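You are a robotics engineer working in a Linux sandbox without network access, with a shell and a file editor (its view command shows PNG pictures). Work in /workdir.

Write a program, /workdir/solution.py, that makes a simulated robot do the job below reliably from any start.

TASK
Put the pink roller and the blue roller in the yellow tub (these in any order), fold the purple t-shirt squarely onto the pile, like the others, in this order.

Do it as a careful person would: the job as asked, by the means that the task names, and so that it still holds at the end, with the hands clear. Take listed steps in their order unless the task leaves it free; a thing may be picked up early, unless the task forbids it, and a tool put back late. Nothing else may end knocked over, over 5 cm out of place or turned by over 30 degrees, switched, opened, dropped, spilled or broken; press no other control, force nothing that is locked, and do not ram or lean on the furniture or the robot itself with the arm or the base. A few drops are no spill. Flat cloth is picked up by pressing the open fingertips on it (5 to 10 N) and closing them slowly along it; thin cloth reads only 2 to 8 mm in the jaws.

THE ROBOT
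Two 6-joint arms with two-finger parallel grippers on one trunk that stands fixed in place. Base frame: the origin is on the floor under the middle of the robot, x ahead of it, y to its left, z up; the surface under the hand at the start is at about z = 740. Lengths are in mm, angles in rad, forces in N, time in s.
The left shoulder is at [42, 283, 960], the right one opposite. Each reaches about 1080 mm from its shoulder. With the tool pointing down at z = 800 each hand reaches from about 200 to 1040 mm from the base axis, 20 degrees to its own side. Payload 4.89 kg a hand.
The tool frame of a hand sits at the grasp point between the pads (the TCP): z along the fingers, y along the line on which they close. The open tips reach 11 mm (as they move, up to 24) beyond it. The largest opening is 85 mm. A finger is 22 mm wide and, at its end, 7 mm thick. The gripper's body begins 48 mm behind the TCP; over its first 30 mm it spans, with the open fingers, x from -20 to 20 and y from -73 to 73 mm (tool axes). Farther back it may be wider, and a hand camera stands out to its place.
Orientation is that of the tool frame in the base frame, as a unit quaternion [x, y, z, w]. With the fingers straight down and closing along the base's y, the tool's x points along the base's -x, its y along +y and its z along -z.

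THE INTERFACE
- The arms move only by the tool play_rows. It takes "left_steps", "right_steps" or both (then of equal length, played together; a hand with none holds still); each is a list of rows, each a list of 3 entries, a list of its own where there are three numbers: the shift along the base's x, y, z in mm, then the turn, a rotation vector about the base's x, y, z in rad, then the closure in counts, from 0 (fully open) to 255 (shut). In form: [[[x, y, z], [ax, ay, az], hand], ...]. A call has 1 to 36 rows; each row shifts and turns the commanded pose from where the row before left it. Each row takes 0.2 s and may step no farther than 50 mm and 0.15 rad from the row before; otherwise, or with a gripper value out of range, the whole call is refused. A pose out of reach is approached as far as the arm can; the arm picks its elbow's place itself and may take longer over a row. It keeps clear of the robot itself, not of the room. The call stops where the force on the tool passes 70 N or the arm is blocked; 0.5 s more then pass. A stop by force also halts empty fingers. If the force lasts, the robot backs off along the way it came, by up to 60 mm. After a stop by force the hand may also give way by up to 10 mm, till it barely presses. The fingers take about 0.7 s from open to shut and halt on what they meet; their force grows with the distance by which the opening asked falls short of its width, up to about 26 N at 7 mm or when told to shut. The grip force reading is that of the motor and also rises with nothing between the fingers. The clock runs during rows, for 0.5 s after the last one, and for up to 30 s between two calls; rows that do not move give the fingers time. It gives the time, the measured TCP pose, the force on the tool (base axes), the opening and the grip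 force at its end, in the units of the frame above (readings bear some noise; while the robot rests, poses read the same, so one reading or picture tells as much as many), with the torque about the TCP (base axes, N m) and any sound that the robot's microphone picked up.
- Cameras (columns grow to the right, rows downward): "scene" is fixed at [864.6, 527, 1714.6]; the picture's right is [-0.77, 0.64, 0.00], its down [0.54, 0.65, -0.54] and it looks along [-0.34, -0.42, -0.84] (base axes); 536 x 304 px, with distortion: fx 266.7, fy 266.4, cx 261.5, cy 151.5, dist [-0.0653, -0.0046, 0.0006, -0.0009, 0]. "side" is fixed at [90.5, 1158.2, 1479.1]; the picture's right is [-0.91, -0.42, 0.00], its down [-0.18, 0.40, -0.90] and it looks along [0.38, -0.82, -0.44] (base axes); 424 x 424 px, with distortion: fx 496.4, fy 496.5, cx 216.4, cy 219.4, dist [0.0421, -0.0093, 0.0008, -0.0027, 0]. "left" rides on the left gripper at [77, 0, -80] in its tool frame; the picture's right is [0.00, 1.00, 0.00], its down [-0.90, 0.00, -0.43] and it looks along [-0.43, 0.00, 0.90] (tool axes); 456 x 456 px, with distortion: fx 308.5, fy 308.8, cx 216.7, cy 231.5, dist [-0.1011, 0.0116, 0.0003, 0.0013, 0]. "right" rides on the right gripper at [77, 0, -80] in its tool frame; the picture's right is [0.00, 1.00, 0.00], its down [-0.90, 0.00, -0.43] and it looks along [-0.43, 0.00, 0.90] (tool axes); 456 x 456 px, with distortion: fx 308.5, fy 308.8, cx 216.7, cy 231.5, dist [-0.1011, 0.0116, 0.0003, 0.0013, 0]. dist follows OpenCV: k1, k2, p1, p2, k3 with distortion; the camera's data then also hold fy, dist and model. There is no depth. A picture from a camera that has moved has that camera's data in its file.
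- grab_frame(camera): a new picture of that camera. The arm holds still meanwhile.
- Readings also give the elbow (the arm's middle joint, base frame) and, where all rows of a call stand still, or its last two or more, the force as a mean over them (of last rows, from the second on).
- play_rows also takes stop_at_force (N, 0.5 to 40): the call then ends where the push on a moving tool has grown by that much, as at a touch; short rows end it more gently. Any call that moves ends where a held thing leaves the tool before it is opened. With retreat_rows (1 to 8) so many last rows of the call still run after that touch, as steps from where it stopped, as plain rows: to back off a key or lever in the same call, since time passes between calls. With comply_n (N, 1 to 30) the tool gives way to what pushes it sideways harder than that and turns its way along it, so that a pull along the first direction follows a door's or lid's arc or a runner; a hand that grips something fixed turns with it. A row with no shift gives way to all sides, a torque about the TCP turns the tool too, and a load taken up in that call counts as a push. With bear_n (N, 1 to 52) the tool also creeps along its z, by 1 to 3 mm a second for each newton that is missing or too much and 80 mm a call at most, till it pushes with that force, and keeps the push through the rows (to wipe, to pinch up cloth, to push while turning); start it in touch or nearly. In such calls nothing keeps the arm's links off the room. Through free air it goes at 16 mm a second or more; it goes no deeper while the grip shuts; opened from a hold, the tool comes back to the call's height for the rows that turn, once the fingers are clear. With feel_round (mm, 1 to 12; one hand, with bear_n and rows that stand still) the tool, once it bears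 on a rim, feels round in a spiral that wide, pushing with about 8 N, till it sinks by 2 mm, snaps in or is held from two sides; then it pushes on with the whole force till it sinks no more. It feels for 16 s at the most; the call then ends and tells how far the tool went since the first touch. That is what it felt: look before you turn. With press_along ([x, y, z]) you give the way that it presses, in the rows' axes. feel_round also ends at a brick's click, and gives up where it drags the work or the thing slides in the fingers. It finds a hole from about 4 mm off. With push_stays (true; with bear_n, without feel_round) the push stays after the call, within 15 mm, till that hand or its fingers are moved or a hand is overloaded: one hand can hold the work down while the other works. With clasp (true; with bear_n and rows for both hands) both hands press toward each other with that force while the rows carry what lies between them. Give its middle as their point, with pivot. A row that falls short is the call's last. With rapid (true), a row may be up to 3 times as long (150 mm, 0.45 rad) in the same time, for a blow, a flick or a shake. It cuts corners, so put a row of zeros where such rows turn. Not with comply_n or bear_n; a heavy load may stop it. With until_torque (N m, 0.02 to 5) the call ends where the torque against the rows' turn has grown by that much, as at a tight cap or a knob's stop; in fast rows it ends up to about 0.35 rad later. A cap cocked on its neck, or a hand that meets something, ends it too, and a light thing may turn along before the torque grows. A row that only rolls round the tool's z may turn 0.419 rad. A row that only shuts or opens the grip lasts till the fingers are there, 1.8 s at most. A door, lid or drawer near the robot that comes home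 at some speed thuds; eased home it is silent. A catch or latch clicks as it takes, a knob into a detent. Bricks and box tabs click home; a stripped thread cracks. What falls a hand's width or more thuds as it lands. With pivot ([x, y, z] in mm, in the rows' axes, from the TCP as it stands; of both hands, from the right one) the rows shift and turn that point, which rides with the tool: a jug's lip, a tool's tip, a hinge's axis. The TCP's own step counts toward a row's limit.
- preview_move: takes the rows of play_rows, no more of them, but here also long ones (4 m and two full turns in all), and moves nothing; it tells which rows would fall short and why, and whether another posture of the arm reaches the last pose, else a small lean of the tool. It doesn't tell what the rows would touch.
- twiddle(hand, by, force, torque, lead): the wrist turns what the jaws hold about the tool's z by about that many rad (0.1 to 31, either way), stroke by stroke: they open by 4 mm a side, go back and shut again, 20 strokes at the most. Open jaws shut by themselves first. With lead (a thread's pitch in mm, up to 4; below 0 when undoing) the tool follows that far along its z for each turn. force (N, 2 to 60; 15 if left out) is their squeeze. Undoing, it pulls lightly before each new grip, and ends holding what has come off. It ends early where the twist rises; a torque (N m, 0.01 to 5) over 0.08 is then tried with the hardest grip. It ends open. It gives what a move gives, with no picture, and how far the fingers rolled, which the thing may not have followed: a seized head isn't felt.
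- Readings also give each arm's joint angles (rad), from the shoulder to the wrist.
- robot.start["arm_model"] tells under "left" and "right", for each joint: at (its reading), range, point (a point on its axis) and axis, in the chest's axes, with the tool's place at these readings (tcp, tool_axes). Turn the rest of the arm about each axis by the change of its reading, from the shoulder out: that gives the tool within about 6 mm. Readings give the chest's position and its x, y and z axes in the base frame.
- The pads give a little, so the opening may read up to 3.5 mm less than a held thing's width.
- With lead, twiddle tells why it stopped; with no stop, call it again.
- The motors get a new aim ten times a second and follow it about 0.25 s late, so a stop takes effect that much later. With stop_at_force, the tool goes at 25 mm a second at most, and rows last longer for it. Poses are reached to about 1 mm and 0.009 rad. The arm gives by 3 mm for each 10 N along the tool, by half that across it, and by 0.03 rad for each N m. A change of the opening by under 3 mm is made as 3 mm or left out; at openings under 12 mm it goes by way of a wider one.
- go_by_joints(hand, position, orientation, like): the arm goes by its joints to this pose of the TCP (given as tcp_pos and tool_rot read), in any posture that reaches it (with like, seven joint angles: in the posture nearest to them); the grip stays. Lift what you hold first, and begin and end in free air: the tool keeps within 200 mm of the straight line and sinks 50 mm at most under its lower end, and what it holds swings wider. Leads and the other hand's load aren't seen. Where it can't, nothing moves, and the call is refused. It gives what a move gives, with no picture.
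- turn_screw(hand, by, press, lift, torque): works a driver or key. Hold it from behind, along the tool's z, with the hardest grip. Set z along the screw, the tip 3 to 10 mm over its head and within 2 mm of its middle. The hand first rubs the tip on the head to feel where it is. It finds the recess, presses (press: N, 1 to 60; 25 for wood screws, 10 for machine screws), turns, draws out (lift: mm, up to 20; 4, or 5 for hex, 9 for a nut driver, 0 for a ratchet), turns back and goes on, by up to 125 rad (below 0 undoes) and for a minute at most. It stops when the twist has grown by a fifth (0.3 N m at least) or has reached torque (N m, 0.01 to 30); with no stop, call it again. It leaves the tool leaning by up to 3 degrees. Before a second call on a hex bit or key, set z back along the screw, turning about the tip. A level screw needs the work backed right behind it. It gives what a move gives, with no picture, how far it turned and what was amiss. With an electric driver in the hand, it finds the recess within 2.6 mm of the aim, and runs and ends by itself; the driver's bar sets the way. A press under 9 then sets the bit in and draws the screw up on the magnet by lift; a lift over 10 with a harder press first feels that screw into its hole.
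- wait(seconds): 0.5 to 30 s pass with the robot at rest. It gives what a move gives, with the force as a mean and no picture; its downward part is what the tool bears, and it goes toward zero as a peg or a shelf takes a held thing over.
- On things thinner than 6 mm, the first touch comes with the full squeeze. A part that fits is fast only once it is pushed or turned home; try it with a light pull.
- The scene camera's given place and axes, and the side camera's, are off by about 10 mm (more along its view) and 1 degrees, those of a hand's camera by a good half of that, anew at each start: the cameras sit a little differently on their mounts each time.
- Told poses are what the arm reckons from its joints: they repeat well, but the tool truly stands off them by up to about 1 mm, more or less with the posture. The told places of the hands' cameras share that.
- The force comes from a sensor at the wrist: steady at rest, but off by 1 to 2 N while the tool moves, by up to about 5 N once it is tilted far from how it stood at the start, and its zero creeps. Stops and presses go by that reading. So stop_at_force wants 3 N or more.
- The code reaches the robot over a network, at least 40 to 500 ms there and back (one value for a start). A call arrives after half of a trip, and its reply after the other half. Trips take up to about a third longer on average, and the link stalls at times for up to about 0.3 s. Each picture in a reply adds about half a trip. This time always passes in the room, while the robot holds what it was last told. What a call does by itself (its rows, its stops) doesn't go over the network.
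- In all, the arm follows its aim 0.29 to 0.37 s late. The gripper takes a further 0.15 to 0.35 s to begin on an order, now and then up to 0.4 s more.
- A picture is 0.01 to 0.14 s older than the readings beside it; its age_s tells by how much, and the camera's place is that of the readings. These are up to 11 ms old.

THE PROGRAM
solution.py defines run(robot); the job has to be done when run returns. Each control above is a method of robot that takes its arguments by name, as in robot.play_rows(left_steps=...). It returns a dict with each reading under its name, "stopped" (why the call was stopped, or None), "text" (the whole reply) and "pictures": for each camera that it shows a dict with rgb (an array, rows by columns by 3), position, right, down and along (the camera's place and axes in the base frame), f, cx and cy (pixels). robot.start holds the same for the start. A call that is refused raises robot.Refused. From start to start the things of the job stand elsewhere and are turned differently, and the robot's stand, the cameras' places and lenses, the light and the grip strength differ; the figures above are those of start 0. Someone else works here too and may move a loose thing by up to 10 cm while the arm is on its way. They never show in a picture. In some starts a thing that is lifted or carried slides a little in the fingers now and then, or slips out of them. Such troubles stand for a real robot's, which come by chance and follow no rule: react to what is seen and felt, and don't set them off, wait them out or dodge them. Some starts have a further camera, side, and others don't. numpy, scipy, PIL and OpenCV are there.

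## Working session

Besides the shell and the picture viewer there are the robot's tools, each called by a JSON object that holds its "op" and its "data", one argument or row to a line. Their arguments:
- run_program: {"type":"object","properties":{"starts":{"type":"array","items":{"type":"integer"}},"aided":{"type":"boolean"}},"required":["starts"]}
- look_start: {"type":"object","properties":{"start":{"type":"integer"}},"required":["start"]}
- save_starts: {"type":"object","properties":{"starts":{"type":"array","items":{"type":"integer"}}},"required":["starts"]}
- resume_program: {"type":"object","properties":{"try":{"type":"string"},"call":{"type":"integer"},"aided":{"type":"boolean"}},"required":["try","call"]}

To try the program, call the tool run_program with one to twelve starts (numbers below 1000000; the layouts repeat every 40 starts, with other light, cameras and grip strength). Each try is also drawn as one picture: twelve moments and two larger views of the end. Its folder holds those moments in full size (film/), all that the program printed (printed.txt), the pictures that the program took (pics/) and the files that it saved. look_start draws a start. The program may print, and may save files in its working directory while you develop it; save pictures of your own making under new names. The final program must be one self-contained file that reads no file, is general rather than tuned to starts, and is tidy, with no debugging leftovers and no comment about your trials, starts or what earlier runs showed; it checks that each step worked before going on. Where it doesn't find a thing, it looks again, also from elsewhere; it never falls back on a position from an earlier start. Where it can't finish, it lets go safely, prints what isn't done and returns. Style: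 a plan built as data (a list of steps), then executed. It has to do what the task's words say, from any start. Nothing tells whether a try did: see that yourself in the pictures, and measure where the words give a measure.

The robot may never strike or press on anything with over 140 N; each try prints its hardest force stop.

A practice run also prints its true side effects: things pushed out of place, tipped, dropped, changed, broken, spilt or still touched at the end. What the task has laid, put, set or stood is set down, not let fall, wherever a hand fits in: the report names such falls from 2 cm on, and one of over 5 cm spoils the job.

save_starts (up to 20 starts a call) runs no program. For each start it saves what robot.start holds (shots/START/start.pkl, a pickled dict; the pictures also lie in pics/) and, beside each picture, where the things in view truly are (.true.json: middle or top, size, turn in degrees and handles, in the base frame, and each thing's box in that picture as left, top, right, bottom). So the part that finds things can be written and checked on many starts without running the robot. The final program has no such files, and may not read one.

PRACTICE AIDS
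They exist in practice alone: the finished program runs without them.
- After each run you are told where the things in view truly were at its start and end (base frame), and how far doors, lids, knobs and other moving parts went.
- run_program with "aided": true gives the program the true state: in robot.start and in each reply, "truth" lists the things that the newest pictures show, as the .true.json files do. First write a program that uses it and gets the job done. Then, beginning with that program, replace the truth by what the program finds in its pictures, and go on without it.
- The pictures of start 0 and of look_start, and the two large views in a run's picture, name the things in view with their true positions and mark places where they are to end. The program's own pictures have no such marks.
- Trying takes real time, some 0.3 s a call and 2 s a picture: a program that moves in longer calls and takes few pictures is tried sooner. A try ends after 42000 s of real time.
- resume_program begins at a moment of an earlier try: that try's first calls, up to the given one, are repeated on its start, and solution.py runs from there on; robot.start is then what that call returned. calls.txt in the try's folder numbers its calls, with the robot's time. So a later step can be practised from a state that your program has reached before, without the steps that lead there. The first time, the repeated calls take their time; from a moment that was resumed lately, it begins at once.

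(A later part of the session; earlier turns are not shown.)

```bash
cd /workdir && cat src/p1.py
```

```text
"""Put two rollers in a tub, then fold a t-shirt onto a pile of folded ones.

Lengths are in mm, angles in rad, all in the base frame. A pose is
[x, y, z, yaw, lean_x, lean_y]: where the shut fingertips are, the turn about
the vertical (0 closes along y), and how far the fingers point away from
straight down toward x and y.
"""
import itertools
from collections import namedtuple

import cv2
import numpy as np
from scipy import ndimage, optimize, spatial
from scipy.spatial.transform import Rotation

HANDS = ("left", "right")
SIDE = {"left": 1, "right": -1}
OTHER = {"left": "right", "right": "left"}
QUARTER = np.pi / 2
TABLE_Z = 740.0
FINGER = 23.8                       # shut fingertips beyond the TCP
CAMERA = np.array([77.0, 0.0, -80.0 - FINGER])
POINTING_DOWN = Rotation.from_quat([0, 1, 0, 0])


class Setback(Exception):
    """A step did not work out and is to be tried again."""


class Spoilt(Setback):
    """What earlier steps achieved is lost; the plan says where to take it up again."""


# ---------------------------------------------------------------- geometry

def unit(v):
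    return np.asarray(v, float) / max(np.linalg.norm(v), 1e-9)


def heading(angle):
    return np.array([np.cos(angle), np.sin(angle)])


def angle_of(v):
    return float(np.arctan2(v[1], v[0]))


def turned(points, angle):
    c, s = np.cos(angle), np.sin(angle)
    return np.asarray(points, float) @ np.array([[c, s], [-s, c]])


def nearest_turn(angle, near=0.0, period=np.pi):
    return near + (angle - near + period / 2) % period - period / 2


def pose(xy, height, yaw=0.0, lean=(0.0, 0.0)):
    """A pose with the shut fingertips this high over the table."""
    return np.array([xy[0], xy[1], TABLE_Z + height, yaw, lean[0], lean[1]], float)


def shifted(p, dx=0.0, dy=0.0, dz=0.0):
    return p + np.array([dx, dy, dz, 0, 0, 0])


def rotation_of(p):
    return Rotation.from_rotvec([p[5], -p[4], 0]) * Rotation.from_euler("z", p[3]) * POINTING_DOWN


def along_fingers(p):
    return rotation_of(p).apply([0, 0, 1])


def camera_pose(xy, height, pitch=-0.3, yaw=0.0):
    """The pose that puts the hand's camera there; at pitch -0.44 it looks straight down."""
    p = pose(xy, height, yaw, pitch * heading(yaw))
    p[:3] -= rotation_of(p).apply(CAMERA)
    return p


def tip_shortfall(opening):
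    """How much shorter the fingers are at this opening than when shut."""
    return float(np.interp(opening, [20, 40, 60, 85], [0, 1.7, 5.3, 13.1]))


def shoulder(hand):
    return np.array([60.0, 420.0 * SIDE[hand]])


def wrist_of(hand, p):
    """The wrist as seen from the shoulder, and the direction in which the arm is swung."""
    wrist = p[:3] - (242 + FINGER) * along_fingers(p) - [*shoulder(hand), 960]
    return wrist, angle_of(wrist) + SIDE[hand] * np.arcsin(min(1, 133.3 / np.hypot(*wrist[:2])))


def wrist_axes(hand, p):
    """The direction of the elbow's axis, and that of the short link before the hand."""
    swing = wrist_of(hand, p)[1]
    normal = np.array([-np.sin(swing), np.cos(swing), 0])
    return normal, unit(np.cross(along_fingers(p), normal))


def forearm_end(hand, p):
    """Where the forearm ends, as seen from the shoulder."""
    normal, link = wrist_axes(hand, p)
    joint = wrist_of(hand, p)[0] - 100 * link
    return joint - normal * (joint @ normal)


def roll_of(hand, p):
    """How far the last joint is turned from the middle of its range."""
    x, y, _ = rotation_of(p).inv().apply(wrist_axes(hand, p)[1])
    return abs(nearest_turn(np.arctan2(y, -x), wrist_of(hand, p)[1] - p[3], 2 * np.pi))


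def in_reach(hand, p, span=800.0):
    """Whether the arm can bridge to this pose's wrist without folding onto itself."""
    return np.hypot(*wrist_of(hand, p)[0][:2]) > 310 and np.linalg.norm(forearm_end(hand, p)) < span


def off_wall(p, wall):
    """Whether the right forearm and camera keep clear of a wall at this y."""
    return (shoulder("right")[1] + forearm_end("right", p)[1] > wall + 85
            and p[1] + rotation_of(p).apply(CAMERA)[1] > wall + 30)


def leaned(hand, p, outward=None, most=1.3):
    """The pose with its fingers leaning as far outward, or inward, as reaching it needs."""
    outward = unit(p[:2] - shoulder(hand)) if outward is None else outward
    if np.linalg.norm(p[:2] - shoulder(hand)) < 480:
        outward = -outward
    for amount in np.arange(0, most + 0.01, 0.025):
        q = np.r_[p[:4], p[4:] + amount * outward]
        if in_reach(hand, q) or np.hypot(*q[4:]) > 1.35:
            break
    return q


def with_tips(p, opening):
    """The pose that has the lowest edge of the open fingertips where p has the shut ones."""
    rise = np.abs(rotation_of(p).as_matrix()[2, :2]) @ [11, opening / 2]
    return shifted(p, *(tip_shortfall(opening) * along_fingers(p) + [0, 0, rise]))


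def view_of(hand, xy, height):
    """A pose, as nearly overhead as reach allows, whose picture has xy in its clear middle."""
    for pitch in np.arange(-0.17, 0.8, 0.04):
        p = camera_pose((xy[0] - height * np.tan(pitch + 0.17), xy[1]), height, pitch)
        if in_reach(hand, p):
            break
    return p


def raised(hand, p, height):
    """The pose, taken up to this height if it is lower."""
    return leaned(hand, shifted(p, dz=max(0.0, TABLE_Z + height - p[2])))


def each(make, hands=HANDS):
    return {hand: make(hand) for hand in hands}


# ---------------------------------------------------------------- pictures

UNKNOWN, WOOD, PURPLE, PINK, BLUE, YELLOW, GREEN, PALE = range(8)


class Eye:
    """What has been learnt about one hand camera: its colour cast and its seat on the mount."""

    def __init__(self):
        self.wood = []
        self.offset = np.zeros(6)

    def colours(self, rgb):
        """A colour name for each pixel, from its tint relative to the table's wood."""
        light = np.log(cv2.GaussianBlur(rgb.astype(np.float32), (0, 0), 1.0) + 2)
        red, blue = light[..., 0] - light[..., 1], light[..., 2] - light[..., 1]
        bright = light.max(2)
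        if len(self.wood) < 6:      # the table is the yellowest of the large pale surfaces
            pale = (bright > np.percentile(bright, 90) - 0.7) & (blue > -0.6)
            woody = pale & (abs(blue - np.percentile(blue[pale], 15)) < 0.06)
            self.wood.append([np.median(a[woody]) for a in (red, blue, bright)])
        red0, blue0, bright0 = np.median(self.wood, axis=0)
        red, blue = red - red0, blue - blue0
        rules = [(bright < bright0 - 1.35, UNKNOWN),
                 (blue < -0.35, YELLOW),
                 ((blue > 0.33) & (red > -0.08) & (red < 0.6 * blue - 0.1), PURPLE),
                 ((blue > 0.3) & (red < -0.13), BLUE),
                 ((blue > 0.15) & (red > 0.11), PINK),
                 ((blue < 0.17) & (red < -0.16), GREEN),
                 ((blue < 0.085) & (abs(red) < 0.09), WOOD),
                 (bright > bright0 - 0.6, PALE)]
        return np.select(*zip(*rules), UNKNOWN)

    def calibrate(self, pictures):
        """Find the offset with which the rays to the same spots in several pictures meet."""
        features = [p.features() for p in pictures]
        pairs = [(i, j, features[i][0][best.queryIdx], features[j][0][best.trainIdx])
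                 for i, j in itertools.combinations(range(len(pictures)), 2)
                 if min(len(features[i][0]), len(features[j][0])) > 1
                 for best, second in cv2.BFMatcher().knnMatch(features[i][1], features[j][1], k=2)
                 if best.distance < 0.8 * second.distance]
        if len(pairs) < 12:
            return
        first, second, ray1, ray2 = map(np.array, zip(*pairs))
        scale = np.repeat([5.0, 0.009], 3)

        def misses(x):
            origins, axes = map(np.array, zip(*[p.mounted(x * scale) for p in pictures]))
            a = np.einsum("nij,nj->ni", axes[first], ray1)
            b = np.einsum("nij,nj->ni", axes[second], ray2)
            base, normal = origins[second] - origins[first], np.cross(a, b)
            spread = np.linalg.norm(normal, axis=1) + 1e-9
            along = [(np.cross(base, r) * normal).sum(1) / spread ** 2 for r in (b, a)]
            gap = (base * normal).sum(1) / spread / np.hypot(*along) * pictures[0].focal[0]
            return gap, origins[first, 2] + along[0] * a[:, 2] - TABLE_Z, spread

        x = np.zeros(6)
        gap, height, spread = misses(x)
        usable = (abs(gap) < 10) & (height > -40) & (height < 110) & (spread > 0.1)
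        for noise in (3.0, 1.0, 0.5):
            x = optimize.least_squares(lambda x: np.r_[misses(x)[0][usable] / noise, 0.6 * x],
                                       x, loss="cauchy").x
        self.offset = x * scale
        note("calibrated", x, usable.sum())


class Picture:
    """A hand camera's picture with its colours and its geometry."""

    def __init__(self, shot, eye):
        self.eye, self.rgb = eye, np.asarray(shot["rgb"])
        self.told_origin = np.asarray(shot["position"], float)
        self.told_axes = np.stack([shot["right"], shot["down"], shot["along"]], 1)
        self.focal = np.array([shot["f"], shot.get("fy", shot["f"])])
        self.middle = np.array([shot["cx"], shot["cy"]])
        self.distortion = np.asarray(shot.get("dist", np.zeros(5)), float)
        self.colour = eye.colours(self.rgb)

    def mounted(self, offset=None):
        offset = self.eye.offset if offset is None else offset
        return (self.told_origin + self.told_axes @ offset[:3],
                self.told_axes @ Rotation.from_rotvec(offset[3:]).as_matrix())

    def own_rays(self, pixels):
        plain = (np.asarray(pixels, float).reshape(-1, 1, 2) - self.middle) / self.focal
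        plain = cv2.undistortPoints(plain, np.eye(3), self.distortion).reshape(-1, 2)
        rays = np.c_[plain, np.ones(len(plain))]
        return rays / np.linalg.norm(rays, axis=1, keepdims=True)

    def places(self, mask, height):
        """Where the masked pixels lie if they are this high over the table."""
        if not mask.any():
            return np.zeros((0, 2))
        origin, axes = self.mounted()
        rays = self.own_rays(np.argwhere(mask)[:, ::-1]) @ axes.T
        return origin[:2] + rays[:, :2] * (TABLE_Z + height - origin[2]) / np.minimum(rays[:, 2:], -0.05)

    def pixels(self, xy, height):
        origin, axes = self.mounted()
        seen = (np.concatenate([xy, np.full_like(xy[..., :1], TABLE_Z + height)], -1) - origin) @ axes
        plain = np.clip(seen[..., :2] / np.maximum(seen[..., 2:], 1.0), -1.2, 1.2)
        r2 = (plain ** 2).sum(-1, keepdims=True)
        return plain * (1 + self.distortion[0] * r2 + self.distortion[1] * r2 ** 2) * self.focal + self.middle

    def mask(self, *colours):
        return np.isin(self.colour, colours)

    def blobs(self, *colours, least=60):
        """The connected patches of these colours, the largest first."""
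        mask = ndimage.binary_closing(np.pad(self.mask(*colours), 3, mode="edge"), iterations=2)
        labels, _ = ndimage.label(ndimage.binary_opening(mask, iterations=1)[3:-3, 3:-3])
        sizes = np.bincount(labels.ravel())[1:]
        return [ndimage.binary_fill_holes(labels == i + 1) for i in np.argsort(-sizes)[:6] if sizes[i] >= least]

    def outline(self, blob):
        """The blob's edge pixels, as far as it stands against the table."""
        table = ndimage.binary_opening(self.mask(WOOD), iterations=3)
        edge = blob & ~ndimage.binary_erosion(blob, border_value=1)
        return edge & ndimage.binary_dilation(table, iterations=7)

    def features(self):
        grey = cv2.cvtColor(self.rgb, cv2.COLOR_RGB2GRAY)
        grey = np.clip(grey * (190 / np.percentile(grey, 90)), 0, 255).astype(np.uint8)
        clear = np.ones(grey.shape, np.uint8)
        clear[265:, :175] = clear[265:, 285:] = clear[425:] = 0      # the fingers
        sift = cv2.SIFT_create(600, contrastThreshold=0.012, enable_precise_upscale=True)
        points, descriptors = sift.detectAndCompute(grey, clear)
        return (self.own_rays([p.pt for p in points]) if points else []), descriptors


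# ---------------------------------------------------------------- the arms

class Rig:
    """Moves the hands through poses and keeps track of what they were last told."""

    def __init__(self, robot):
        self.robot, self.reading = robot, robot.start
        self.eyes = each(lambda hand: Eye())
        self.aim = each(self.measured)
        self.jaws = each(self.opening)

    def measured(self, hand, near=0.0):
        turn = Rotation.from_quat(self.reading[hand + "_tool_rot"])
        axis = turn.apply([0, 0, 1])
        lean = unit(axis[:2]) * np.arctan2(np.hypot(*axis[:2]), -axis[2])
        upright = Rotation.from_rotvec([lean[1], -lean[0], 0]).inv() * turn * POINTING_DOWN.inv()
        yaw = nearest_turn(upright.as_rotvec()[2], near, 2 * np.pi)
        return np.r_[self.reading[hand + "_tcp_pos"] + FINGER * axis, yaw, lean]

    def opening(self, hand):
        return self.reading[hand + "_opening"]

    def force(self, hand):
        return np.array(self.reading[hand + "_ft_force"], float)

    def look(self, hand):
        return Picture(self.robot.grab_frame(camera=hand)["pictures"][hand], self.eyes[hand])

    def rows(self, legs, hands):
        """Cut straight legs into rows; gives each hand's rows and the poses they lead to."""
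        rows, poses = each(lambda hand: [], hands), each(lambda hand: [self.aim[hand]], hands)
        jaws = dict(self.jaws)
        for leg in legs:
            jaws.update(leg.get("jaws", {}))
            change = each(lambda hand: leg.get(hand, poses[hand][-1]) - poses[hand][-1], hands)
            need = max(max(np.linalg.norm(c[:3]) / leg.get("step", 46), np.linalg.norm(c[3:]) / 0.135)
                       for c in change.values())
            count = max(leg.get("rows", 1), int(np.ceil(need - 1e-6)))
            for hand, _ in itertools.product(hands, range(count)):
                a = poses[hand][-1]
                b = a + change[hand] / count
                shift = b[:3] - a[:3] - FINGER * (along_fingers(b) - along_fingers(a))
                turn = (rotation_of(b) * rotation_of(a).inv()).as_rotvec()
                closure = int(np.clip(round(255 * (1 - jaws[hand] / 85)), 0, 255))
                rows[hand].append([shift.tolist(), turn.tolist(), closure])
                poses[hand].append(b)
        return rows, poses

    def attempt(self, *legs, **options):
        """Move through the legs; gives None, or why the move ended early.

        A leg maps hands to poses; "jaws" maps hands to openings, "step" is the
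        longest row and "rows" the least number of them.
        """
        hands = [h for h in HANDS if any(h in leg or h in leg.get("jaws", {}) for leg in legs)]
        rows, poses = self.rows(legs, hands)
        for first in range(0, len(rows[hands[0]]), 36):
            part = each(lambda hand: rows[hand][first:first + 36], hands)
            self.reading = self.robot.play_rows(**{h + "_steps": part[h] for h in hands}, **options)
            why = self.reading["stopped"] or ("out of reach" if "out of reach" in self.reading["text"] else None)
            for hand in hands:
                told = poses[hand][first + len(part[hand])]
                there = self.measured(hand, told[3] if not why else (told[3] + self.aim[hand][3]) / 2)
                slack = 3 + 0.35 * np.linalg.norm(self.force(hand))
                astray = why or np.linalg.norm(there[:3] - told[:3]) > slack
                self.aim[hand] = there if astray else told
                closures = [row[2] for row in part[hand]]
                ordered = 85 * (1 - closures[-1] / 255)
                if not why or len(set(closures)) == 1:
                    self.jaws[hand] = ordered
            if why:
                return why
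        return None

    def go(self, *legs, **options):
        why = self.attempt(*legs, **options)
        if why:
            raise Setback("the move ended early: " + why)

    def holds(self, hand):
        return self.jaws[hand] < 1 and self.opening(hand) > 0.8
```

```bash
cd /workdir && cat src/p2.py src/dev_head.py dev/build.py dev/ed.py dev/x2.py dev/x5.py dev/lg.sh dev/pk.sh; ls runs | tail -30
```

```text
# ---------------------------------------------------------------- the room

Box = namedtuple("Box", "centre yaw half")      # half[0] lies along heading(yaw)
TUB_LEVELS = ((50, 0), (25, 2), (2, 5))         # (height, inset) of a thing's outline
PILE_LEVELS = ((34, 3), (22, 0), (8, 0))
LOADED_LEVELS = ((55, 3), (45, 0), (8, 0))
PILE_HEIGHT = 41
ROLLER_RADIUS = 16.5
BASKET_RIM = 60


def outside(box, points, rounding=12):
    """How far points lie outside a box; below 0 inside."""
    over = abs(turned(points - box.centre, -box.yaw)) - box.half + rounding
    return np.linalg.norm(np.maximum(over, 0), axis=-1) + np.minimum(over.max(-1), 0) - rounding


def bounding_box(points):
    """The smallest box round the points, with its long side first."""
    centre, size, degrees = cv2.minAreaRect(points.astype(np.float32))
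    yaw = np.radians(degrees) + (QUARTER if size[0] < size[1] else 0)
    return Box(np.array(centre), nearest_turn(yaw), np.array([max(size), min(size)]) / 2)


def squared(box):
    """The same box, told by the side that is nearest to the x axis."""
    yaw = nearest_turn(box.yaw, 0, QUARTER)
    return Box(box.centre, yaw, box.half[::-1] if abs(np.sin(yaw - box.yaw)) > 0.5 else box.half)


def corners(box):
    return box.centre + turned(box.half * [[1, 1], [1, -1], [-1, -1], [-1, 1]], box.yaw)


def fit_box(picture, blob, levels, half=None):
    """The upright box whose outline in the picture is the blob's, and how far it misses."""
    edge = picture.outline(blob)
    if edge.sum() < 60:
        return None, np.inf
    rims = [(picture.places(edge, height), inset) for height, inset in levels]
    guess = bounding_box(picture.places(blob, levels[0][0]))

    def box_of(x):
        return Box(x[:2], x[2] / 100, x[3:] if half is None else half)

    def misses(x):
        return np.min([outside(box_of(x), rim) + inset for rim, inset in rims], axis=0)

    fits = [optimize.least_squares(misses, np.r_[guess.centre, 100 * yaw, guess.half if half is None else []],
                                   loss="soft_l1", f_scale=2.0, max_nfev=40)
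            for yaw in ([guess.yaw] if half is None else [guess.yaw, guess.yaw + QUARTER])]
    best = min(fits, key=lambda fit: fit.cost)
    return box_of(best.x), float(np.mean(abs(best.fun)))


def area(points):
    return cv2.contourArea(cv2.convexHull(points.astype(np.float32)))


def find_blob(pictures, colours, height, least, most, near=None, avoid=None):
    """The picture and blob that show a thing of these colours and this area best."""
    found = []
    for picture in pictures:
        for blob in picture.blobs(*colours):
            points = picture.places(blob, height)
            if least < area(points) < most and (avoid is None or outside(avoid, points.mean(0)) > 15):
                away = 0 if near is None else np.linalg.norm(points.mean(0) - near)
                found.append((area(points) / most - away / 100, picture, blob))
    return max(found, key=lambda f: f[0])[1:] if found else (None, None)


def table_top(pictures):
    return np.vstack([p.places(blob, 0) for p in pictures for blob in p.blobs(WOOD, YELLOW, PINK, GREEN, least=3000)])


def table_edge(pictures):
    """The x of the table's edge in front of the robot."""
    wood = table_top(pictures)
    strips = [wood[abs(wood[:, 1] - y) < 15, 0] for y in range(-240, 241, 30)]
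    return float(np.median([strip.min() for strip in strips if len(strip)]))


def table_end(pictures, x):
    """The y up to which the table is seen to go on to the right."""
    wood = table_top(pictures)
    strips = [wood[abs(wood[:, 0] - x - ahead) < 15, 1] for ahead in range(-270, 91, 30)]
    return float(np.median([strip.min() for strip in strips if len(strip)]))


class Job:
    """What is known about the table and the things on it."""

    def __init__(self, robot):
        self.rig = Rig(robot)
        self.edge = None            # x of the table's near edge
        self.wall = None            # y of its right end
        self.middle = 0.0           # y of its free part
        self.tub = self.pile = self.basket = None
        self.pile_home = None       # where the pile stood before it was slid
        self.rollers = {}           # colour: where it was last seen
        self.frame = None           # how the shirt lies once it is spread out
        self.length = None

    def rest(self, hand):
        """A pose that is out of the other arm's way."""
        return pose((self.edge / 2 + 330, max(self.middle + 430 * SIDE[hand], self.wall + 200)), 330)

    def look_down(self, hand, xy, height=400):
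        """A picture from above; the other hand, if it is empty, goes out of the way."""
        rig = self.rig
        goals = {h: view_of(h, xy, height) if h == hand else self.rest(h) for h in HANDS if h == hand or not rig.holds(h)}
        rig.go(each(lambda h: raised(h, rig.aim[h], 110), goals), {**goals, "jaws": {hand: 85}})
        return rig.look(hand)

    def search(self, what, colours, height, least, most, near, avoid=None, hand="right"):
        """Find a thing with a hand's camera, looking round if it is not where it was."""
        spots = [near] + [(max(480, self.edge + ahead), y * SIDE[hand]) for y in (400, 100) for ahead in (150, 400)]
        for spot in spots:
            for _ in range(3):
                picture = self.look_down(hand, (spot[0], max(spot[1], self.wall + 215)))
                picture, blob = find_blob([picture], colours, height, least, most, spot, avoid)
                if picture is None:
                    break
                there = picture.places(blob, height).mean(0)
                if np.linalg.norm(there - spot) < 60:
                    return picture, blob
                spot = there
        raise Setback(f"the {what} is not to be seen")

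    def find_tub(self):
        picture, blob = self.search("tub", [YELLOW], 45, 6000, 40000, self.tub.centre)
        self.tub = fit_box(picture, blob, TUB_LEVELS)[0] or self.tub
        note("tub", self.tub)
        return picture

    def find_heap(self, near, hand="left"):
        """Where the crumpled shirt is thickest; the basket is noted if it lies in that."""
        picture, blob = self.search("shirt", [PURPLE], 45, 6000, 250000, near, hand=hand)
        depth = ndimage.distance_transform_edt(blob)
        thick = picture.places(depth > 0.8 * depth.max(), 45)
        heap = thick[np.argmin(np.linalg.norm(thick - thick.mean(0), axis=1))]
        for patch in picture.blobs(PURPLE, PALE, least=3000):
            if (patch & blob).any() and patch.sum() > 1.4 * blob.sum() and outside(self.basket, heap) < 110:
                rim = picture.places(patch, BASKET_RIM)
                self.basket = squared(bounding_box(rim[np.linalg.norm(rim - heap, axis=1) < 230]))
        note("basket", self.basket, "heap", heap)
        return heap

    def find_pile(self, loaded=False):
        colours = [PINK, GREEN] + [PURPLE] * loaded
        picture, blob = self.search("pile", colours, 30, 25000, 90000, self.pile.centre)
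        self.pile = squared(fit_box(picture, blob, LOADED_LEVELS if loaded else PILE_LEVELS)[0] or self.pile)
        note("pile", self.pile)
        return picture


def survey(job):
    """Look the table over from several sides, calibrate the cameras and find the things."""
    rig = job.rig
    pictures = each(lambda hand: [])

    def take(make):
        rig.go({**each(make), "jaws": each(lambda hand: 85)})
        for hand in HANDS:
            pictures[hand].append(rig.look(hand))

    take(lambda hand: camera_pose((430, 290 * SIDE[hand] - 40), 510))
    edge = table_edge(pictures["left"] + pictures["right"])
    take(lambda hand: camera_pose((min(edge + 330, 740), 335 * SIDE[hand] - 35), 490, -0.1))
    take(lambda hand: pose((edge + 250, 230 * SIDE[hand]), 316, QUARTER * SIDE[hand]))
    take(lambda hand: pose((edge + 200, 330 * SIDE[hand]), 236))
    take(lambda hand: pose((edge + 250, 330 * SIDE[hand]), 336, -1.2 * SIDE[hand], (-0.15, 0.2 * SIDE[hand])))
    take(lambda hand: view_of(hand, (edge + 90, 200 * SIDE[hand] - 40), 430))
    for hand in HANDS:
        rig.eyes[hand].calibrate(pictures[hand])
    locate(job, pictures)


def locate(job, pictures):
    """Set down where the table's edge, the tub, the pile, the rollers and the basket are."""
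    job.edge = table_edge([pictures[hand][-1] for hand in HANDS])

    def roughly(colours, height, least, most, avoid=None):
        picture, blob = find_blob(pictures["right"], colours, height, least, most, avoid=avoid)
        points = np.array([(job.edge + 250, -400.0)]) if picture is None else picture.places(blob, height)
        return bounding_box(points)

    job.tub = roughly([YELLOW], 45, 4000, 40000)
    job.pile = roughly([PINK, GREEN], 30, 15000, 90000)
    job.wall = table_end(pictures["right"], job.pile.centre[0])
    for _ in range(6):
        known = job.wall
        job.wall = min(known, table_end([job.find_pile()], job.pile.centre[0]))
        if known - job.wall < 25:
            break
    for colour in (PINK, BLUE):
        job.rollers[colour] = roughly([colour], ROLLER_RADIUS, 900, 3200, job.pile).centre
    picture, blob = find_blob(pictures["left"], [PURPLE], 45, 8000, 200000)
    job.basket = bounding_box(np.array([(job.edge + 390, 350.0)]) if picture is None else picture.places(blob, 45))
    note("edge", job.edge, "wall", job.wall, "tub", job.tub, "rollers", job.rollers, "shirt", job.basket)


# ---------------------------------------------------------------- the rollers

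def roller_in(picture, colour, near):
    """The roller of this colour as a box, or None."""
    picture, blob = find_blob([picture], [colour], ROLLER_RADIUS, 800, 3400, near)
    if picture is None:
        return None
    points = picture.places(blob, ROLLER_RADIUS)
    box = bounding_box(points)
    return Box(points.mean(0), box.yaw, box.half) if box.half[1] > 9 else None


def in_tub(job, picture, colour):
    """Where this colour shows within the tub's rim, or None."""
    points = picture.places(picture.mask(colour), ROLLER_RADIUS + 4)
    points = points[outside(job.tub, points) < 0]
    return points.mean(0) if len(points) > 150 else None


def pick_roller(job, colour):
    rig = job.rig
    picture, blob = job.search("roller", [colour], ROLLER_RADIUS, 800, 3400, job.rollers[colour], job.pile)
    roller = roller_in(picture, colour, picture.places(blob, ROLLER_RADIUS).mean(0))
    for _ in range(4):
        if roller is None:
            raise Setback("the roller is no longer there")
        above = pose(roller.centre, 75, nearest_turn(roller.yaw, 0.3))
        rig.go({"right": above, "jaws": {"right": 52}})
        job.rollers[colour] = roller.centre
        roller = roller_in(rig.look("right"), colour, roller.centre)
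        note("roller", roller)
        if roller and np.linalg.norm(roller.centre - above[:2]) < 15:
            break
    else:
        raise Setback("the roller does not lie still")
    yaw = nearest_turn(roller.yaw, above[3])
    rig.go({"right": pose(roller.centre, 42, yaw)})
    rig.go({"right": pose(roller.centre, 4, yaw)}, stop_at_force=8)
    rig.go({"jaws": {"right": 0}})
    if abs(rig.opening("right") - 2 * ROLLER_RADIUS) > 6:
        raise Setback("the roller is not in the jaws")


def put_roller(job, colour):
    """Lay a roller in the tub, beside one that may lie there already."""
    rig = job.rig
    picture = job.find_tub()
    if in_tub(job, picture, colour) is not None:
        return
    there = in_tub(job, picture, PINK + BLUE - colour)
    taken = -30 if there is None else (there - job.tub.centre) @ heading(job.tub.yaw)
    pick_roller(job, colour)
    for _ in range(3):
        yaw = nearest_turn(job.tub.yaw + QUARTER)
        rig.go({"right": np.r_[rig.aim["right"][:2], TABLE_Z + 70, rig.aim["right"][3:]]},
               {"right": pose(job.tub.centre + 25 * heading(yaw), 85, yaw)})
        picture = rig.look("right")
        blob = next(iter(picture.blobs(YELLOW, least=1500)), None)
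        box, miss = (None, np.inf) if blob is None else fit_box(picture, blob, TUB_LEVELS, job.tub.half)
        note("tub again", box, miss)
        if box is None:
            raise Setback("the tub is no longer there")
        if np.linalg.norm(box.centre - job.tub.centre) < 10 or miss > 3:
            break
        job.tub = Box(box.centre, nearest_turn(box.yaw, job.tub.yaw), box.half)
    # The nearer to the tub's wall the roller has to go, the less deep the fingers fit in.
    for crowding in (np.clip(20 - abs(taken), 0, 13), 13):
        spot = job.tub.centre - np.copysign(job.tub.half[0] - 48 + crowding, taken) * heading(job.tub.yaw)
        rig.go({"right": pose(spot, 70, yaw)}, {"right": pose(spot, 58, yaw)})
        rig.attempt({"right": pose(spot, 9 + crowding, yaw)}, stop_at_force=6)
        if rig.aim["right"][2] < TABLE_Z + 25:
            break
    rig.go({"jaws": {"right": 43}}, {"right": shifted(rig.aim["right"], dz=90)})
    if in_tub(job, job.find_tub(), colour) is None:
        raise Setback("the roller is not in the tub")


import time as _time, builtins as _b, os as _os
np.set_printoptions(suppress=True,precision=1,linewidth=250)
def _f(x):
    if isinstance(x,(float,np.floating)): return '%.3g'%x if abs(x)<10 else '%.0f'%x
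    if isinstance(x,np.ndarray): return '['+' '.join(_f(v) for v in x)+']'
    if isinstance(x,dict): return '{'+' '.join(f'{k}:{_f(v)}' for k,v in x.items())+'}'
    if isinstance(x,(tuple,list)): return '('+' '.join(_f(v) for v in x)+')'
    return str(x)
def note(*a):
    s=' '.join(_f(x) for x in a)
    if _os.environ.get('NOTE'): _b.print(s); return
    with open('log.txt','a') as f: f.write(s+'\n')
class Spy:
    def __init__(s,r): s.r=r; s.start=r.start; s.Refused=r.Refused; s.n=0; s.t0=_time.time(); s.truth=None
    def __getattr__(s,name):
        def call(**kw):
            t=_time.time(); out=getattr(s.r,name)(**kw); s.n+=1
            if 'truth' in out: s.truth=out['truth']
            if name=='grab_frame':
                note(f'#{s.n} picture',kw['camera'])
                for t in (out.get('truth') or []):
                    if 'own_corners' in t: note('   TRUTH',t['name'][:6],t['own_corners'],'neck',t.get('neck'),'open',t.get('lies_open'),'size',np.linalg.norm(np.diff(np.array(t['corners'])[:3,:2],axis=0),axis=1),'corners',t['corners'],'top',t['top_z'])
                    if 'folded pink' in t['name']: note('   TRUTH pile',t['centre'],t['yaw'])
            elif 't' in out:
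                hs=[h for h in HANDS if h+'_steps' in kw]
                note(f"#{s.n} t={out['t']} rows={len(kw[hs[0]+'_steps']) if hs else 0} real={_time.time()-s.t0:.0f}",*[f"{h[0]}:{_f(np.round(out[h+'_tcp_pos']))} F{_f(np.array(out[h+'_ft_force']))} o={out[h+'_opening']}" for h in hs],{k:v for k,v in kw.items() if 'steps' not in k} or '',(out['stopped'] or '')[:70],*[l[:200] for l in out['text'].split('\n') if 'reach' in l])
            return out
        return call
    def side(s):
        try: s.grab_frame(camera='side')
        except s.Refused: s.grab_frame(camera='scene')
import sys,re,glob
mode=sys.argv[1]
parts=[open(f).read() for f in sorted(glob.glob('/workdir/src/p[0-9].py'))]
src=''.join(parts)
if mode=='final':
    src='\n'.join(l for l in src.split('\n') if not re.match(r'\s*note\(',l))
    open('/workdir/solution.py','w').write(src.rstrip()+'\n')
else:
    src+='\n'+open('/workdir/src/dev_head.py').read()
    open('/workdir/dev/sol.py','w').write(src)
    if mode!='lib':
        open('/workdir/solution.py','w').write(src+'\n'+''.join(open(f).read() for f in sys.argv[2:]))
def sub(f,a,b,cnt=1):
    s=open(f).read(); assert s.count(a)>=1,(f,a); open(f,'w').write(s.replace(a,b,cnt))
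def between(f,a,b,new):
    s=open(f).read(); i=s.index(a); j=s.index(b,i) if b else len(s); open(f,'w').write(s[:i]+new+s[j:])
p1,p2,p3,p4=[f'/workdir/src/p{i}.py' for i in (1,2,3,4)]
TIME_LIMIT=600
def dump(job):
    import pickle; pickle.dump({k:v for k,v in job.__dict__.items() if k in('edge','middle','wall')}|{h:(job.rig.eyes[h].offset,job.rig.eyes[h].wood) for h in HANDS},open('job.pkl','wb'))
class Late(Exception): pass
def run(robot):
    import traceback
    robot=Spy(robot); job=Job(robot); look=job.rig.look
    def timed(h):
        if job.rig.reading['t']>TIME_LIMIT: raise Late()
        return look(h)
    job.rig.look=timed
    def wrap(st):
        def act(job,*a):
            note('JOB',robot.n,repr({k:[np.asarray(x).tolist() for x in v] if isinstance(v,tuple) else v for k,v in job.__dict__.items() if k not in('rig','rollers')}).replace('np.float64',''))
            if job.edge: dump(job)
            st.action(job,*a)
        return st._replace(action=act)
    try: note('UNDONE',[s.name for s in execute(job,[wrap(s) for s in PLAN])]); robot.side()
    except Exception: note('CRASH',traceback.format_exc())
    dump(job)
def run(robot):
    import traceback
    global pinch,check_hold
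    robot=Spy(robot); job=Job(robot); rig=job.rig
    def step(f,*a):
        note('STEP',f.__name__,a)
        try: views(); f(job,*a)
        except Setback as e: note('SETBACK',f.__name__,e); rig.attempt({"jaws":each(lambda h:45)}); let_go(job)
        except Exception: note('CRASH',traceback.format_exc())
    def views(): rig.go(each(lambda h: raised(h, rig.aim[h], 110)),{**each(lambda h: view_of(h,(job.edge+390,job.middle+140*SIDE[h]),460)),'jaws':each(lambda h:85)})
    survey(job); job.find_heap(job.basket.centre); choose_middle(job)
    check_hold=lambda rig,hands:None
    def fake(job,spots,opening=40,other_rests=True):
        if any(s is None for s in spots.values()): raise Spoilt('none')
        note('spots',spots)
        rig.go({**each(lambda h: raised(h, spots[h], 110), spots), "jaws": each(lambda h: opening, spots)},each(lambda h: with_tips(shifted(spots[h], dz=8), opening), spots))
    pinch=fake
    def shoulders(job,x,y,a,up,w=140):
        f=Frame(np.array([x,job.middle+y],float),heading(a)); pts=each(lambda h:place(f,(w*SIDE[h],47)))
        lay_by_shoulders(job,swapped(pts) if up else pts,f.down,True)
    e=job.edge; xc=min(e+250,750)
    step(shoulders,e+10,0,.05,True)
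    step(shoulders,min(e+510,975),0,np.pi+.05,False,95)
    step(shoulders,xc,100,-QUARTER+.25,True)
    step(shoulders,xc,-150,QUARTER-.15,True)
#!/bin/bash
# summary of a log from the shirt on
awk '/^#[0-9]+ t=/{t=$2; n=$1} /STEP take the t/{on=1} on&&!/^#|TRUTH|^JOB/{print n,t,$0} on&&/^#.*(stopped|reach)/&&!/changed by/{print}' $1/log.txt | cut -c1-${2:-170}
#!/bin/bash
# sizes at the strip / package / pile stages
for d in "$@"; do echo "== $d $(grep -c SETBACK $d/log.txt) setbacks"; awk '/TRUTH purple/{t=$0; sub(/.*size/,"size",t); sub(/corners.*top/,"top",t)} /^strip|^package|^on pile/{print substr($0,1,60), (/^on/?"":"| " t)}' $d/log.txt | uniq | tail -${N:-6}; done
023_start21
023_start26
023_start27
023_start34
023_start36
023_start37
024_start120
024_start122
024_start123
024_start125
024_start128
024_start129
024_start130
024_start133
024_start138
024_start139
024_start142
024_start145
025_start151
025_start152
025_start153
025_start154
025_start155
025_start156
025_start159
025_start160
025_start162
025_start169
025_start178
025_start185
```

```bash
cd /workdir && for s in 154 169; do echo == $s; dev/lg.sh runs/025_start$s 200 | head -70; done
```

```text
== 154
#51 t=87.8 STEP take the t-shirt out
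#53 t=91.2 basket ([717 239] 0.0317 [136 126]) heap [702 261]
#56 t=98.0 middle -106 -248 -106
#59 t=110.3 corner left [609 -148]
#65 t=127.9 corner right [597 -172]
#71 t=141.8 width 456 True
#73 t=149.7 STEP spread the t-shirt out
#77 t=155.7 LOOKED 4 293 -106
#77 t=155.7 fit ([489 117] [-0.438 -0.899]) 0.408 area 90932 motif 0
#77 t=155.7 collar [438 -250] [-0.869 0.494] 2.72 area 90932
#77 t=155.7 edge ends 10 [[415 -292] [587 -34]]
#85 t=171.2 width 315 True
#91 t=187.8 LOOKED 4 293 -106
#91 t=187.8 fit ([510 -366] [-0.0966 0.995]) 0.0855 area 152812 motif 2264
#91 t=187.8 collar [535 -339] [-0.0804 0.997] 1.33 area 152812
#91 t=187.8 edge ends 9.49 [[319 -340] [597 -334]]
#91 t=187.8 by shoulders {left:[642 -285] right:[424 -327]} False True
#101 t=210.9 width 261 False
#107 t=226.2 LOOKED 4 293 -106
#107 t=226.2 fit ([309 -78] [0.998 -0.0582]) 0.0905 area 147876 motif 0
#107 t=226.2 collar [317 -86] [0.999 -0.0345] 1.98 area 147876
#107 t=226.2 edge ends 9.6 [[755 -252] [789 20]]
#107 t=226.2 by shoulders {left:[349 30] right:[345 -190]} False True
#115 t=243.1 width 260 False
#121 t=259.9 LOOKED 4 293 -106
#121 t=259.9 fit ([320 -90] [0.996 -0.0931]) 0.0788 area 148844 motif 0
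#121 t=259.9 collar [322 -108] [1 -0.0167] 1.71 area 148844
#121 t=259.9 edge ends 9.01 [[767 -258] [795 34]]
#121 t=259.9 by shoulders {left:[363 32] right:[361 -248]} False True
#129 t=276.8 width 301 True
#135 t=292.5 LOOKED 4 293 -106
#135 t=292.5 fit ([316 -100] [1 0.0106]) 0.0255 area 165444 motif 0
#135 t=292.5 STEP fold its right side in
#141 t=301.2 LOOKED 4 293 -106
#141 t=301.2 check 1 -3.6 4.04
#141 t=301.2 side -1 218 [163 464] (-0.0625 198) (187 215 218 196 171 171 172 172 169)
#146 t=311.0 fold right (194 137) (8.43 132) [448 -107 758 0.0384 0.023 -0.6]
#152 t=322.9 LOOKED 4 293 -106
#152 t=322.9 check 1 -4.74 4.15
#152 t=322.9 side -1 100 [167 432] (-0.0593 197) (95 95 98 100 107 121 150 166 157)
#158 t=333.2 fold right [156 412] (46 463) [779 -141 751 -0.422 -0.184 -0.411]
#164 t=345.7 LOOKED 4 293 -106
#164 t=345.7 check 1 4.27 16
#164 t=345.7 side -1 99 [77 489] (0.00327 186) (99 97 98 98 97 97 94 90 87)
#164 t=345.7 STEP fold its left side in
#170 t=353.6 LOOKED 4 293 -106
#170 t=353.6 check 1 4.29 15
#170 t=353.6 side 1 218 [184 478] (0.0235 -101) (160 184 209 218 176 180 182 184 185)
#175 t=362.6 fold left (194 150) (7.99 132) [447 -93 758 -0.0624 0.0374 0.599]
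#181 t=374.5 LOOKED 4 293 -106
#181 t=374.5 check 1 4.19 9.26
#181 t=374.5 side 1 98 [175 408] (-0.0218 -83) (98 95 91 84 93 126 154 175 129)
#187 t=384.8 SETBACK fold its left side in the left hand has no cloth
#189 t=388.6 STEP fold its left side in
#193 t=395.3 LOOKED 4 293 -106
#193 t=395.3 check 1 5.47 11
#193 t=395.3 side 1 98 [175 408] (0.000149 -95) (97 95 90 82 93 126 153 175 128)
#199 t=405.6 SETBACK fold its left side in the left hand has no cloth
#201 t=409.3 STEP fold its left side in
#205 t=415.5 LOOKED 4 293 -106
#205 t=415.5 check 1 5.46 11
#205 t=415.5 side 1 97 [175 406] (-0.00111 -95) (97 97 90 82 93 126 154 175 129)
#211 t=424.8 SETBACK fold its left side in the left hand has no cloth
#213 t=428.6 STEP fold its left side in
#217 t=434.7 LOOKED 4 293 -106
#217 t=434.7 check 1 5.53 11
#217 t=434.7 side 1 97 [175 408] (-0.000786 -95) (97 95 90 82 93 126 154 175 129)
#223 t=444.0 SETBACK fold its left side in the left hand has no cloth
#225 t=447.8 STEP spread the t-shirt out
#229 t=454.7 LOOKED 4 293 -106
== 169
#51 t=72.4 STEP take the t-shirt out
#53 t=75.9 basket ([807 423] 0.0404 [135 125]) heap [792 446]
#56 t=82.5 middle 0 -45 77
#59 t=94.5 corner left [701 -52]
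#65 t=110.8 corner right [687 -68]
#71 t=124.1 width 453 True
#73 t=131.4 STEP spread the t-shirt out
#77 t=135.8 LOOKED 4 397 0
#77 t=135.8 fit ([582 212] [-0.504 -0.864]) 0.447 area 84956 motif 0
#77 t=135.8 collar [527 -161] [-0.92 0.392] 3.25 area 84956
#77 t=135.8 edge ends 8.26 [[673 60] [425 254]]
#86 t=153.3 width 321 True
#92 t=165.4 LOOKED 4 397 0
#92 t=165.4 fit ([587 -204] [-0.00216 1]) 0.311 area 106128 motif 320
#92 t=165.4 collar [630 -153] [0.0611 0.998] 3.07 area 106128
#92 t=165.4 edge ends 9.77 [[423 -162] [743 -126]]
#100 t=181.7 width 317 True
#106 t=193.7 LOOKED 4 397 0
#106 t=193.7 fit ([643 263] [-0.137 -0.991]) 0.116 area 149844 motif 0
#106 t=193.7 collar [643 239] [-0.159 -0.987] 0.527 area 149844
#106 t=193.7 by shoulders {left:[772 162] right:[496 206]} True True
#114 t=209.3 rows=16 real=2566 l:[581 71 1002] F[-22 4.9 2.4] o=3.1 r:[637 37 1002] F[23 -4 -4] o=2.9   left hand out of reach, approached as far as the arm can: row 8 (row 8: the arm would meet the o
#114 t=209.3 SETBACK spread the t-shirt out the move ended early: out of reach
#115 t=210.2 rows=2 real=2583 l:[581 71 1002] F[-24 5 3.5] o=3.1   left hand out of reach, approached as far as the arm can: row 1 (row 1: the arm would meet the other arm; short by 43.0 mm and 0.122 
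#116 t=211.2 rows=3 real=2600 l:[581 72 1000] F[-25 3.7 6] o=3.1   left hand out of reach, approached as far as the arm can: row 1 (row 1: the arm would meet the other arm; short by 41.0 mm and 0.07 r
#117 t=212.1 rows=5 real=2616 l:[581 72 1000] F[-25 4 6.6] o=3.1 {stop_at_force:5}  left hand out of reach, approached as far as the arm can: row 1 (row 1: the arm would meet the other arm; short by 4
#122 t=222.9 STEP spread the t-shirt out
#126 t=229.3 LOOKED 4 397 0
#126 t=229.3 fit ([584 220] [-0.0129 -1]) 0.533 area 71652 motif 0
#126 t=229.3 edge ends 11 [[747 -154] [653 138]]
#134 t=244.0 width 425 False
#140 t=256.6 LOOKED 4 397 0
#140 t=256.6 fit ([619 -216] [-0.545 0.838]) 0.458 area 83516 motif 0
#140 t=256.6 collar [567 130] [-0.96 -0.28] 3.78 area 83516
#140 t=256.6 edge ends 11 [[673 -88] [531 232]]
#140 t=256.6 corner right [673 -90]
#147 t=275.0 corner left [625 116]
#153 t=286.9 width 431 True
#159 t=298.6 LOOKED 4 397 0
#159 t=298.6 fit ([443 268] [0.311 -0.95]) 0.358 area 99600 motif 0
#159 t=298.6 collar [640 112] [-0.999 0.0468] 3.72 area 99600
#159 t=298.6 edge ends 7.83 [[419 -232] [683 -116]]
#168 t=316.8 width 315 True
#174 t=328.9 LOOKED 4 397 0
#174 t=328.9 fit ([886 -22] [-0.999 0.0423]) 0.205 area 121976 motif 2448
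#174 t=328.9 collar [823 -137] [-0.736 0.677] 1.88 area 121976
#174 t=328.9 edge ends 9.36 [[823 126] [431 150]]
#174 t=328.9 by shoulders {left:[851 -34] right:[721 -173]} False True
#181 t=343.4 width 230 False
#187 t=356.3 LOOKED 4 397 0
#187 t=356.3 fit ([422 51] [0.978 -0.207]) 0.247 area 115708 motif 0
#187 t=356.3 collar [832 -102] [-0.76 0.649] 2.72 area 115708
#187 t=356.3 edge ends 11 [[489 -144] [763 -188]]
#196 t=375.3 width 303 True
#202 t=388.2 LOOKED 4 397 0
#202 t=388.2 fit ([650 255] [-0.166 -0.986]) 0.0804 area 155284 motif 0
#202 t=388.2 collar [555 237] [0.0468 -0.999] 1.91 area 155284
#202 t=388.2 by shoulders {left:[780 184] right:[503 224]} True True
#210 t=404.0 rows=16 real=4620 l:[573 96 983] F[-21 -14 11] o=2.3 r:[639 52 998] F[20 14 -11] o=2.3   left hand out of reach, approached as far as the arm can: row 8 (row 8: the arm would meet the oth
#210 t=404.0 SETBACK spread the t-shirt out the move ended early: out of reach
#211 t=404.9 rows=2 real=4628 l:[576 97 983] F[-37 -12 11] o=2.3   left hand out of reach, approached as far as the arm can: row 1 (row 1: the arm would meet the other arm; short by 38.0 mm and 0.087 
#212 t=405.9 rows=3 real=4637 l:[576 97 983] F[-27 -13 10] o=2.3   left hand out of reach, approached as far as the arm can: row 1 (row 1: the arm would meet the other arm; short by 37.0 mm and 0.07 r
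#218 t=416.7 STEP spread the t-shirt out
#222 t=423.2 LOOKED 4 397 0
#222 t=423.2 fit ([659 -305] [-0.437 0.899]) 0.463 area 82396 motif 0
#222 t=423.2 collar [487 84] [0.919 -0.394] 2.97 area 82396
#222 t=423.2 edge ends 9.55 [[425 -158] [725 -222]]
#231 t=442.5 width 304 True
#237 t=456.7 LOOKED 4 397 0
#237 t=456.7 fit ([889 25] [-1 -0.0206]) 0.0231 area 163432 motif 0
```

```bash
cd /workdir && dev/lg.sh runs/025_start159 200 | tail -42; grep -h "^edge [0-9]" runs/025_start159/log.txt; for d in runs/024_* runs/025_*; do echo $d $(grep -h "^edge [0-9]" $d/log.txt | cut -c1-9) $(grep -h "^hem" $d/log.txt | tail -1) $(grep -h "^package" $d/log.txt | head -1) $(grep -h "^pile" $d/log.txt | head -1 | cut -c1-18) $(grep -h "^slide" $d/log.txt | head -1) $(grep -h "^on pile" $d/log.txt | head -1); done
```

```text
#221 t=402.9 check 1 -0.886 12
#221 t=402.9 side -1 111 [78 484] (0.0187 162) (102 97 111 98 100 99 97 93 86)
#221 t=402.9 STEP fold its left side in
#227 t=406.6 LOOKED 4 548 -32
#227 t=406.6 check 1 -0.886 12
#227 t=406.6 side 1 179 [166 479] (0.0287 -105) (155 172 177 178 163 168 169 168 169)
#232 t=413.3 fold left (155 147) (47 132) [674 20 758 -0.119 0.071 0.596]
#238 t=423.2 LOOKED 4 548 -32
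#238 t=423.2 check 1 4.54 4.82
#238 t=423.2 side 1 89 [185 424] (-0.00998 -88) (87 80 72 89 104 120 147 179 163)
#244 t=433.3 fold left [174 404] (46 462) [1004 28 751 -2.7 0.617 0.0717]
#250 t=444.2 LOOKED 4 548 -32
#250 t=444.2 check 1 4.17 12
#250 t=444.2 side 1 91 [96 479] (-0.000369 -95) (82 84 87 91 92 98 98 97 98)
#250 t=444.2 STEP fold it in half
#256 t=447.7 LOOKED 4 548 -32
#256 t=447.7 check 1 4.15 14
#256 t=447.7 strip ([790 -25] 0.0624 [245 98])
#262 t=459.9 hem 244 271 242
#270 t=468.8 LOOKED 4 548 -32
#270 t=468.8 package ([722 -9.97] -0.128 [121 109]) 0.89
#270 t=468.8 STEP slide the pile within reach of both hands
#273 t=472.8 pile ([927 -533] -0.0136 [113 103])
#273 t=472.8 slide 410
#278 t=489.1 pile ([926 -108] 0.00678 [112 103])
#278 t=489.1 slide 0
#278 t=489.1 STEP lay the t-shirt on the pile
#285 t=494.8 LOOKED 4 548 -32
#285 t=494.8 package ([715 -10] -0.159 [114 109]) 0.914
#294 t=515.9 package ([946 -106] 0.0435 [124 111]) 0.875
#294 t=515.9 on pile [17 -0.426] 0.0367 21
#294 t=515.9 package ([946 -106] 0.0435 [124 111]) 0.875
#302 t=536.0 package ([926 -102] 0 [128 116]) 0.87
#302 t=536.0 on pile [-2.62 3.55] -0.00678 4.44
#302 t=536.0 STEP slide the pile back
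#304 t=537.3 pile ([922 -102] -0.0257 [120 106])
#310 t=551.0 pile ([919 -177] -0.0476 [121 106])
#316 t=568.1 pile ([927 -527] -0.0519 [122 105])
#316 t=568.1 STEP check the rollers and take the hands clear
#318 t=570.0 tub ([694 -435] 1.31 [74 55])
#320 t=571.3 tub ([694 -435] 1.31 [74 55])
#322 t=573.0 UNDONE ()
edge 548 wall -701 tub ([693 -431] 1.31 [86 57]) rollers {3:[742 -180] 4:[714 -265]} shirt ([895 351] -0.695 [124 99])
runs/024_start120 edge 396 hem 333 253 340 package ([663 -8.5] 0.197 [120 118]) 0.9 pile ([775 -484] - slide 140
runs/024_start122 edge 397 hem 322 325 323 package ([639 0.319] 0.0363 [117 117]) 0.866 pile ([775 -484] - slide 140
runs/024_start123 edge 296 hem 481 324 468 package ([670 16] 0.0122 [119 112]) 0.925 pile ([677 -483] - slide 110 on pile [1.19 5.63] -0.0231 8.46
runs/024_start125 edge 497 hem 248 305 243 package ([635 10] 0.0416 [114 106]) 0.909 pile ([875 -486] - slide 270 on pile [9.08 -1.74] 0.00111 9.24
runs/024_start128 edge 297 hem 479 332 461 package ([687 -58] -0.0812 [119 106]) 0.897 pile ([679 -583] - slide 180 on pile [5.05 -0.291] 0.0134 6.6
runs/024_start129 edge 396 hem 314 279 313 package ([636 -5.85] 0.0935 [117 113]) 0.904 pile ([777 -486] - slide 140
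runs/024_start130 edge 546 hem 250 282 247 package ([675 -4.31] -0.0634 [113 106]) 0.962 pile ([923 -535] - slide 400 on pile [3.26 -8.17] 0.0268 11
runs/024_start133 edge 397 hem 311 303 312 package ([643 18] -0.0132 [115 107]) 0.934 pile ([777 -484] - slide 140 on pile [8.31 2.09] 0.0292 12
runs/024_start138 edge 195 hem 480 325 472 package ([584 12] 0.0689 [119 113]) 0.906 pile ([576 -583] - slide 180
runs/024_start139 edge 547 hem 260 297 265 package ([682 5] 0 [117 105]) 0.943 pile ([923 -534] - slide 400 on pile [1.75 -8.59] 0.0238 11
runs/024_start142 edge 497 hem 250 280 251 package ([634 -12] -0.0333 [116 116]) 0.941 pile ([875 -482] - slide 270 on pile [2.14 4.31] 0.0484 10
runs/024_start145 edge 447 hem 285 359 290 package ([641 -3.68] 0.037 [116 115]) 0.873 pile ([827 -434] - slide 150
runs/025_start151 edge 497 hem 248 284 254 package ([650 -68] 0 [117 101]) 0.933 pile ([876 -582] - slide 370 on pile [2.71 4] -0.00507 4.69
runs/025_start152 edge 495 hem 244 219 248 package ([642 -0.225] 0.0233 [118 100]) 0.932 pile ([874 -485] - slide 270 on pile [5.08 -0.204] 0.0439 9.94
runs/025_start153 edge 497 hem 253 300 242 package ([629 8.18] 0.0213 [114 99]) 0.923 pile ([876 -483] - slide 270 on pile [7.12 -3.04] 0.0099 8.28
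runs/025_start154 edge 293 pile ([672 -682] -
runs/025_start155 edge 296 hem 479 326 464 package ([675 -5.25] 0.133 [119 106]) 0.924 pile ([678 -483] - slide 110 on pile [5.7 1.97] 0.0296 9.02
runs/025_start156 edge 196 pile ([574 -483] -
runs/025_start159 edge 548 hem 244 271 242 package ([722 -9.97] -0.128 [121 109]) 0.89 pile ([927 -534] - slide 410 on pile [17 -0.426] 0.0367 21
runs/025_start160 edge 397 hem 337 252 339 package ([640 -9.67] -0.137 [112 105]) 0.95 pile ([775 -487] - slide 140 on pile [8.73 -8.73] -0.000475 9.22
runs/025_start162 edge 397 hem 333 276 331 package ([631 -6] 0 [114 110]) 0.933 pile ([776 -483] - slide 140 on pile [5.29 3.28] -0.0151 6.82
runs/025_start169 edge 397 pile ([775 -484] -
runs/025_start178 edge 197 hem 483 278 471 package ([633 -21] 0.322 [123 98]) 0.885 pile ([577 -583] - slide 180 on pile [0.404 0.141] -0.0128 1.76
runs/025_start185 edge 446 hem 291 274 286 package ([651 -17] -0.0454 [120 109]) 0.893 pile ([827 -435] - slide 150 on pile [6.31 -2.17] 0.054 13
```

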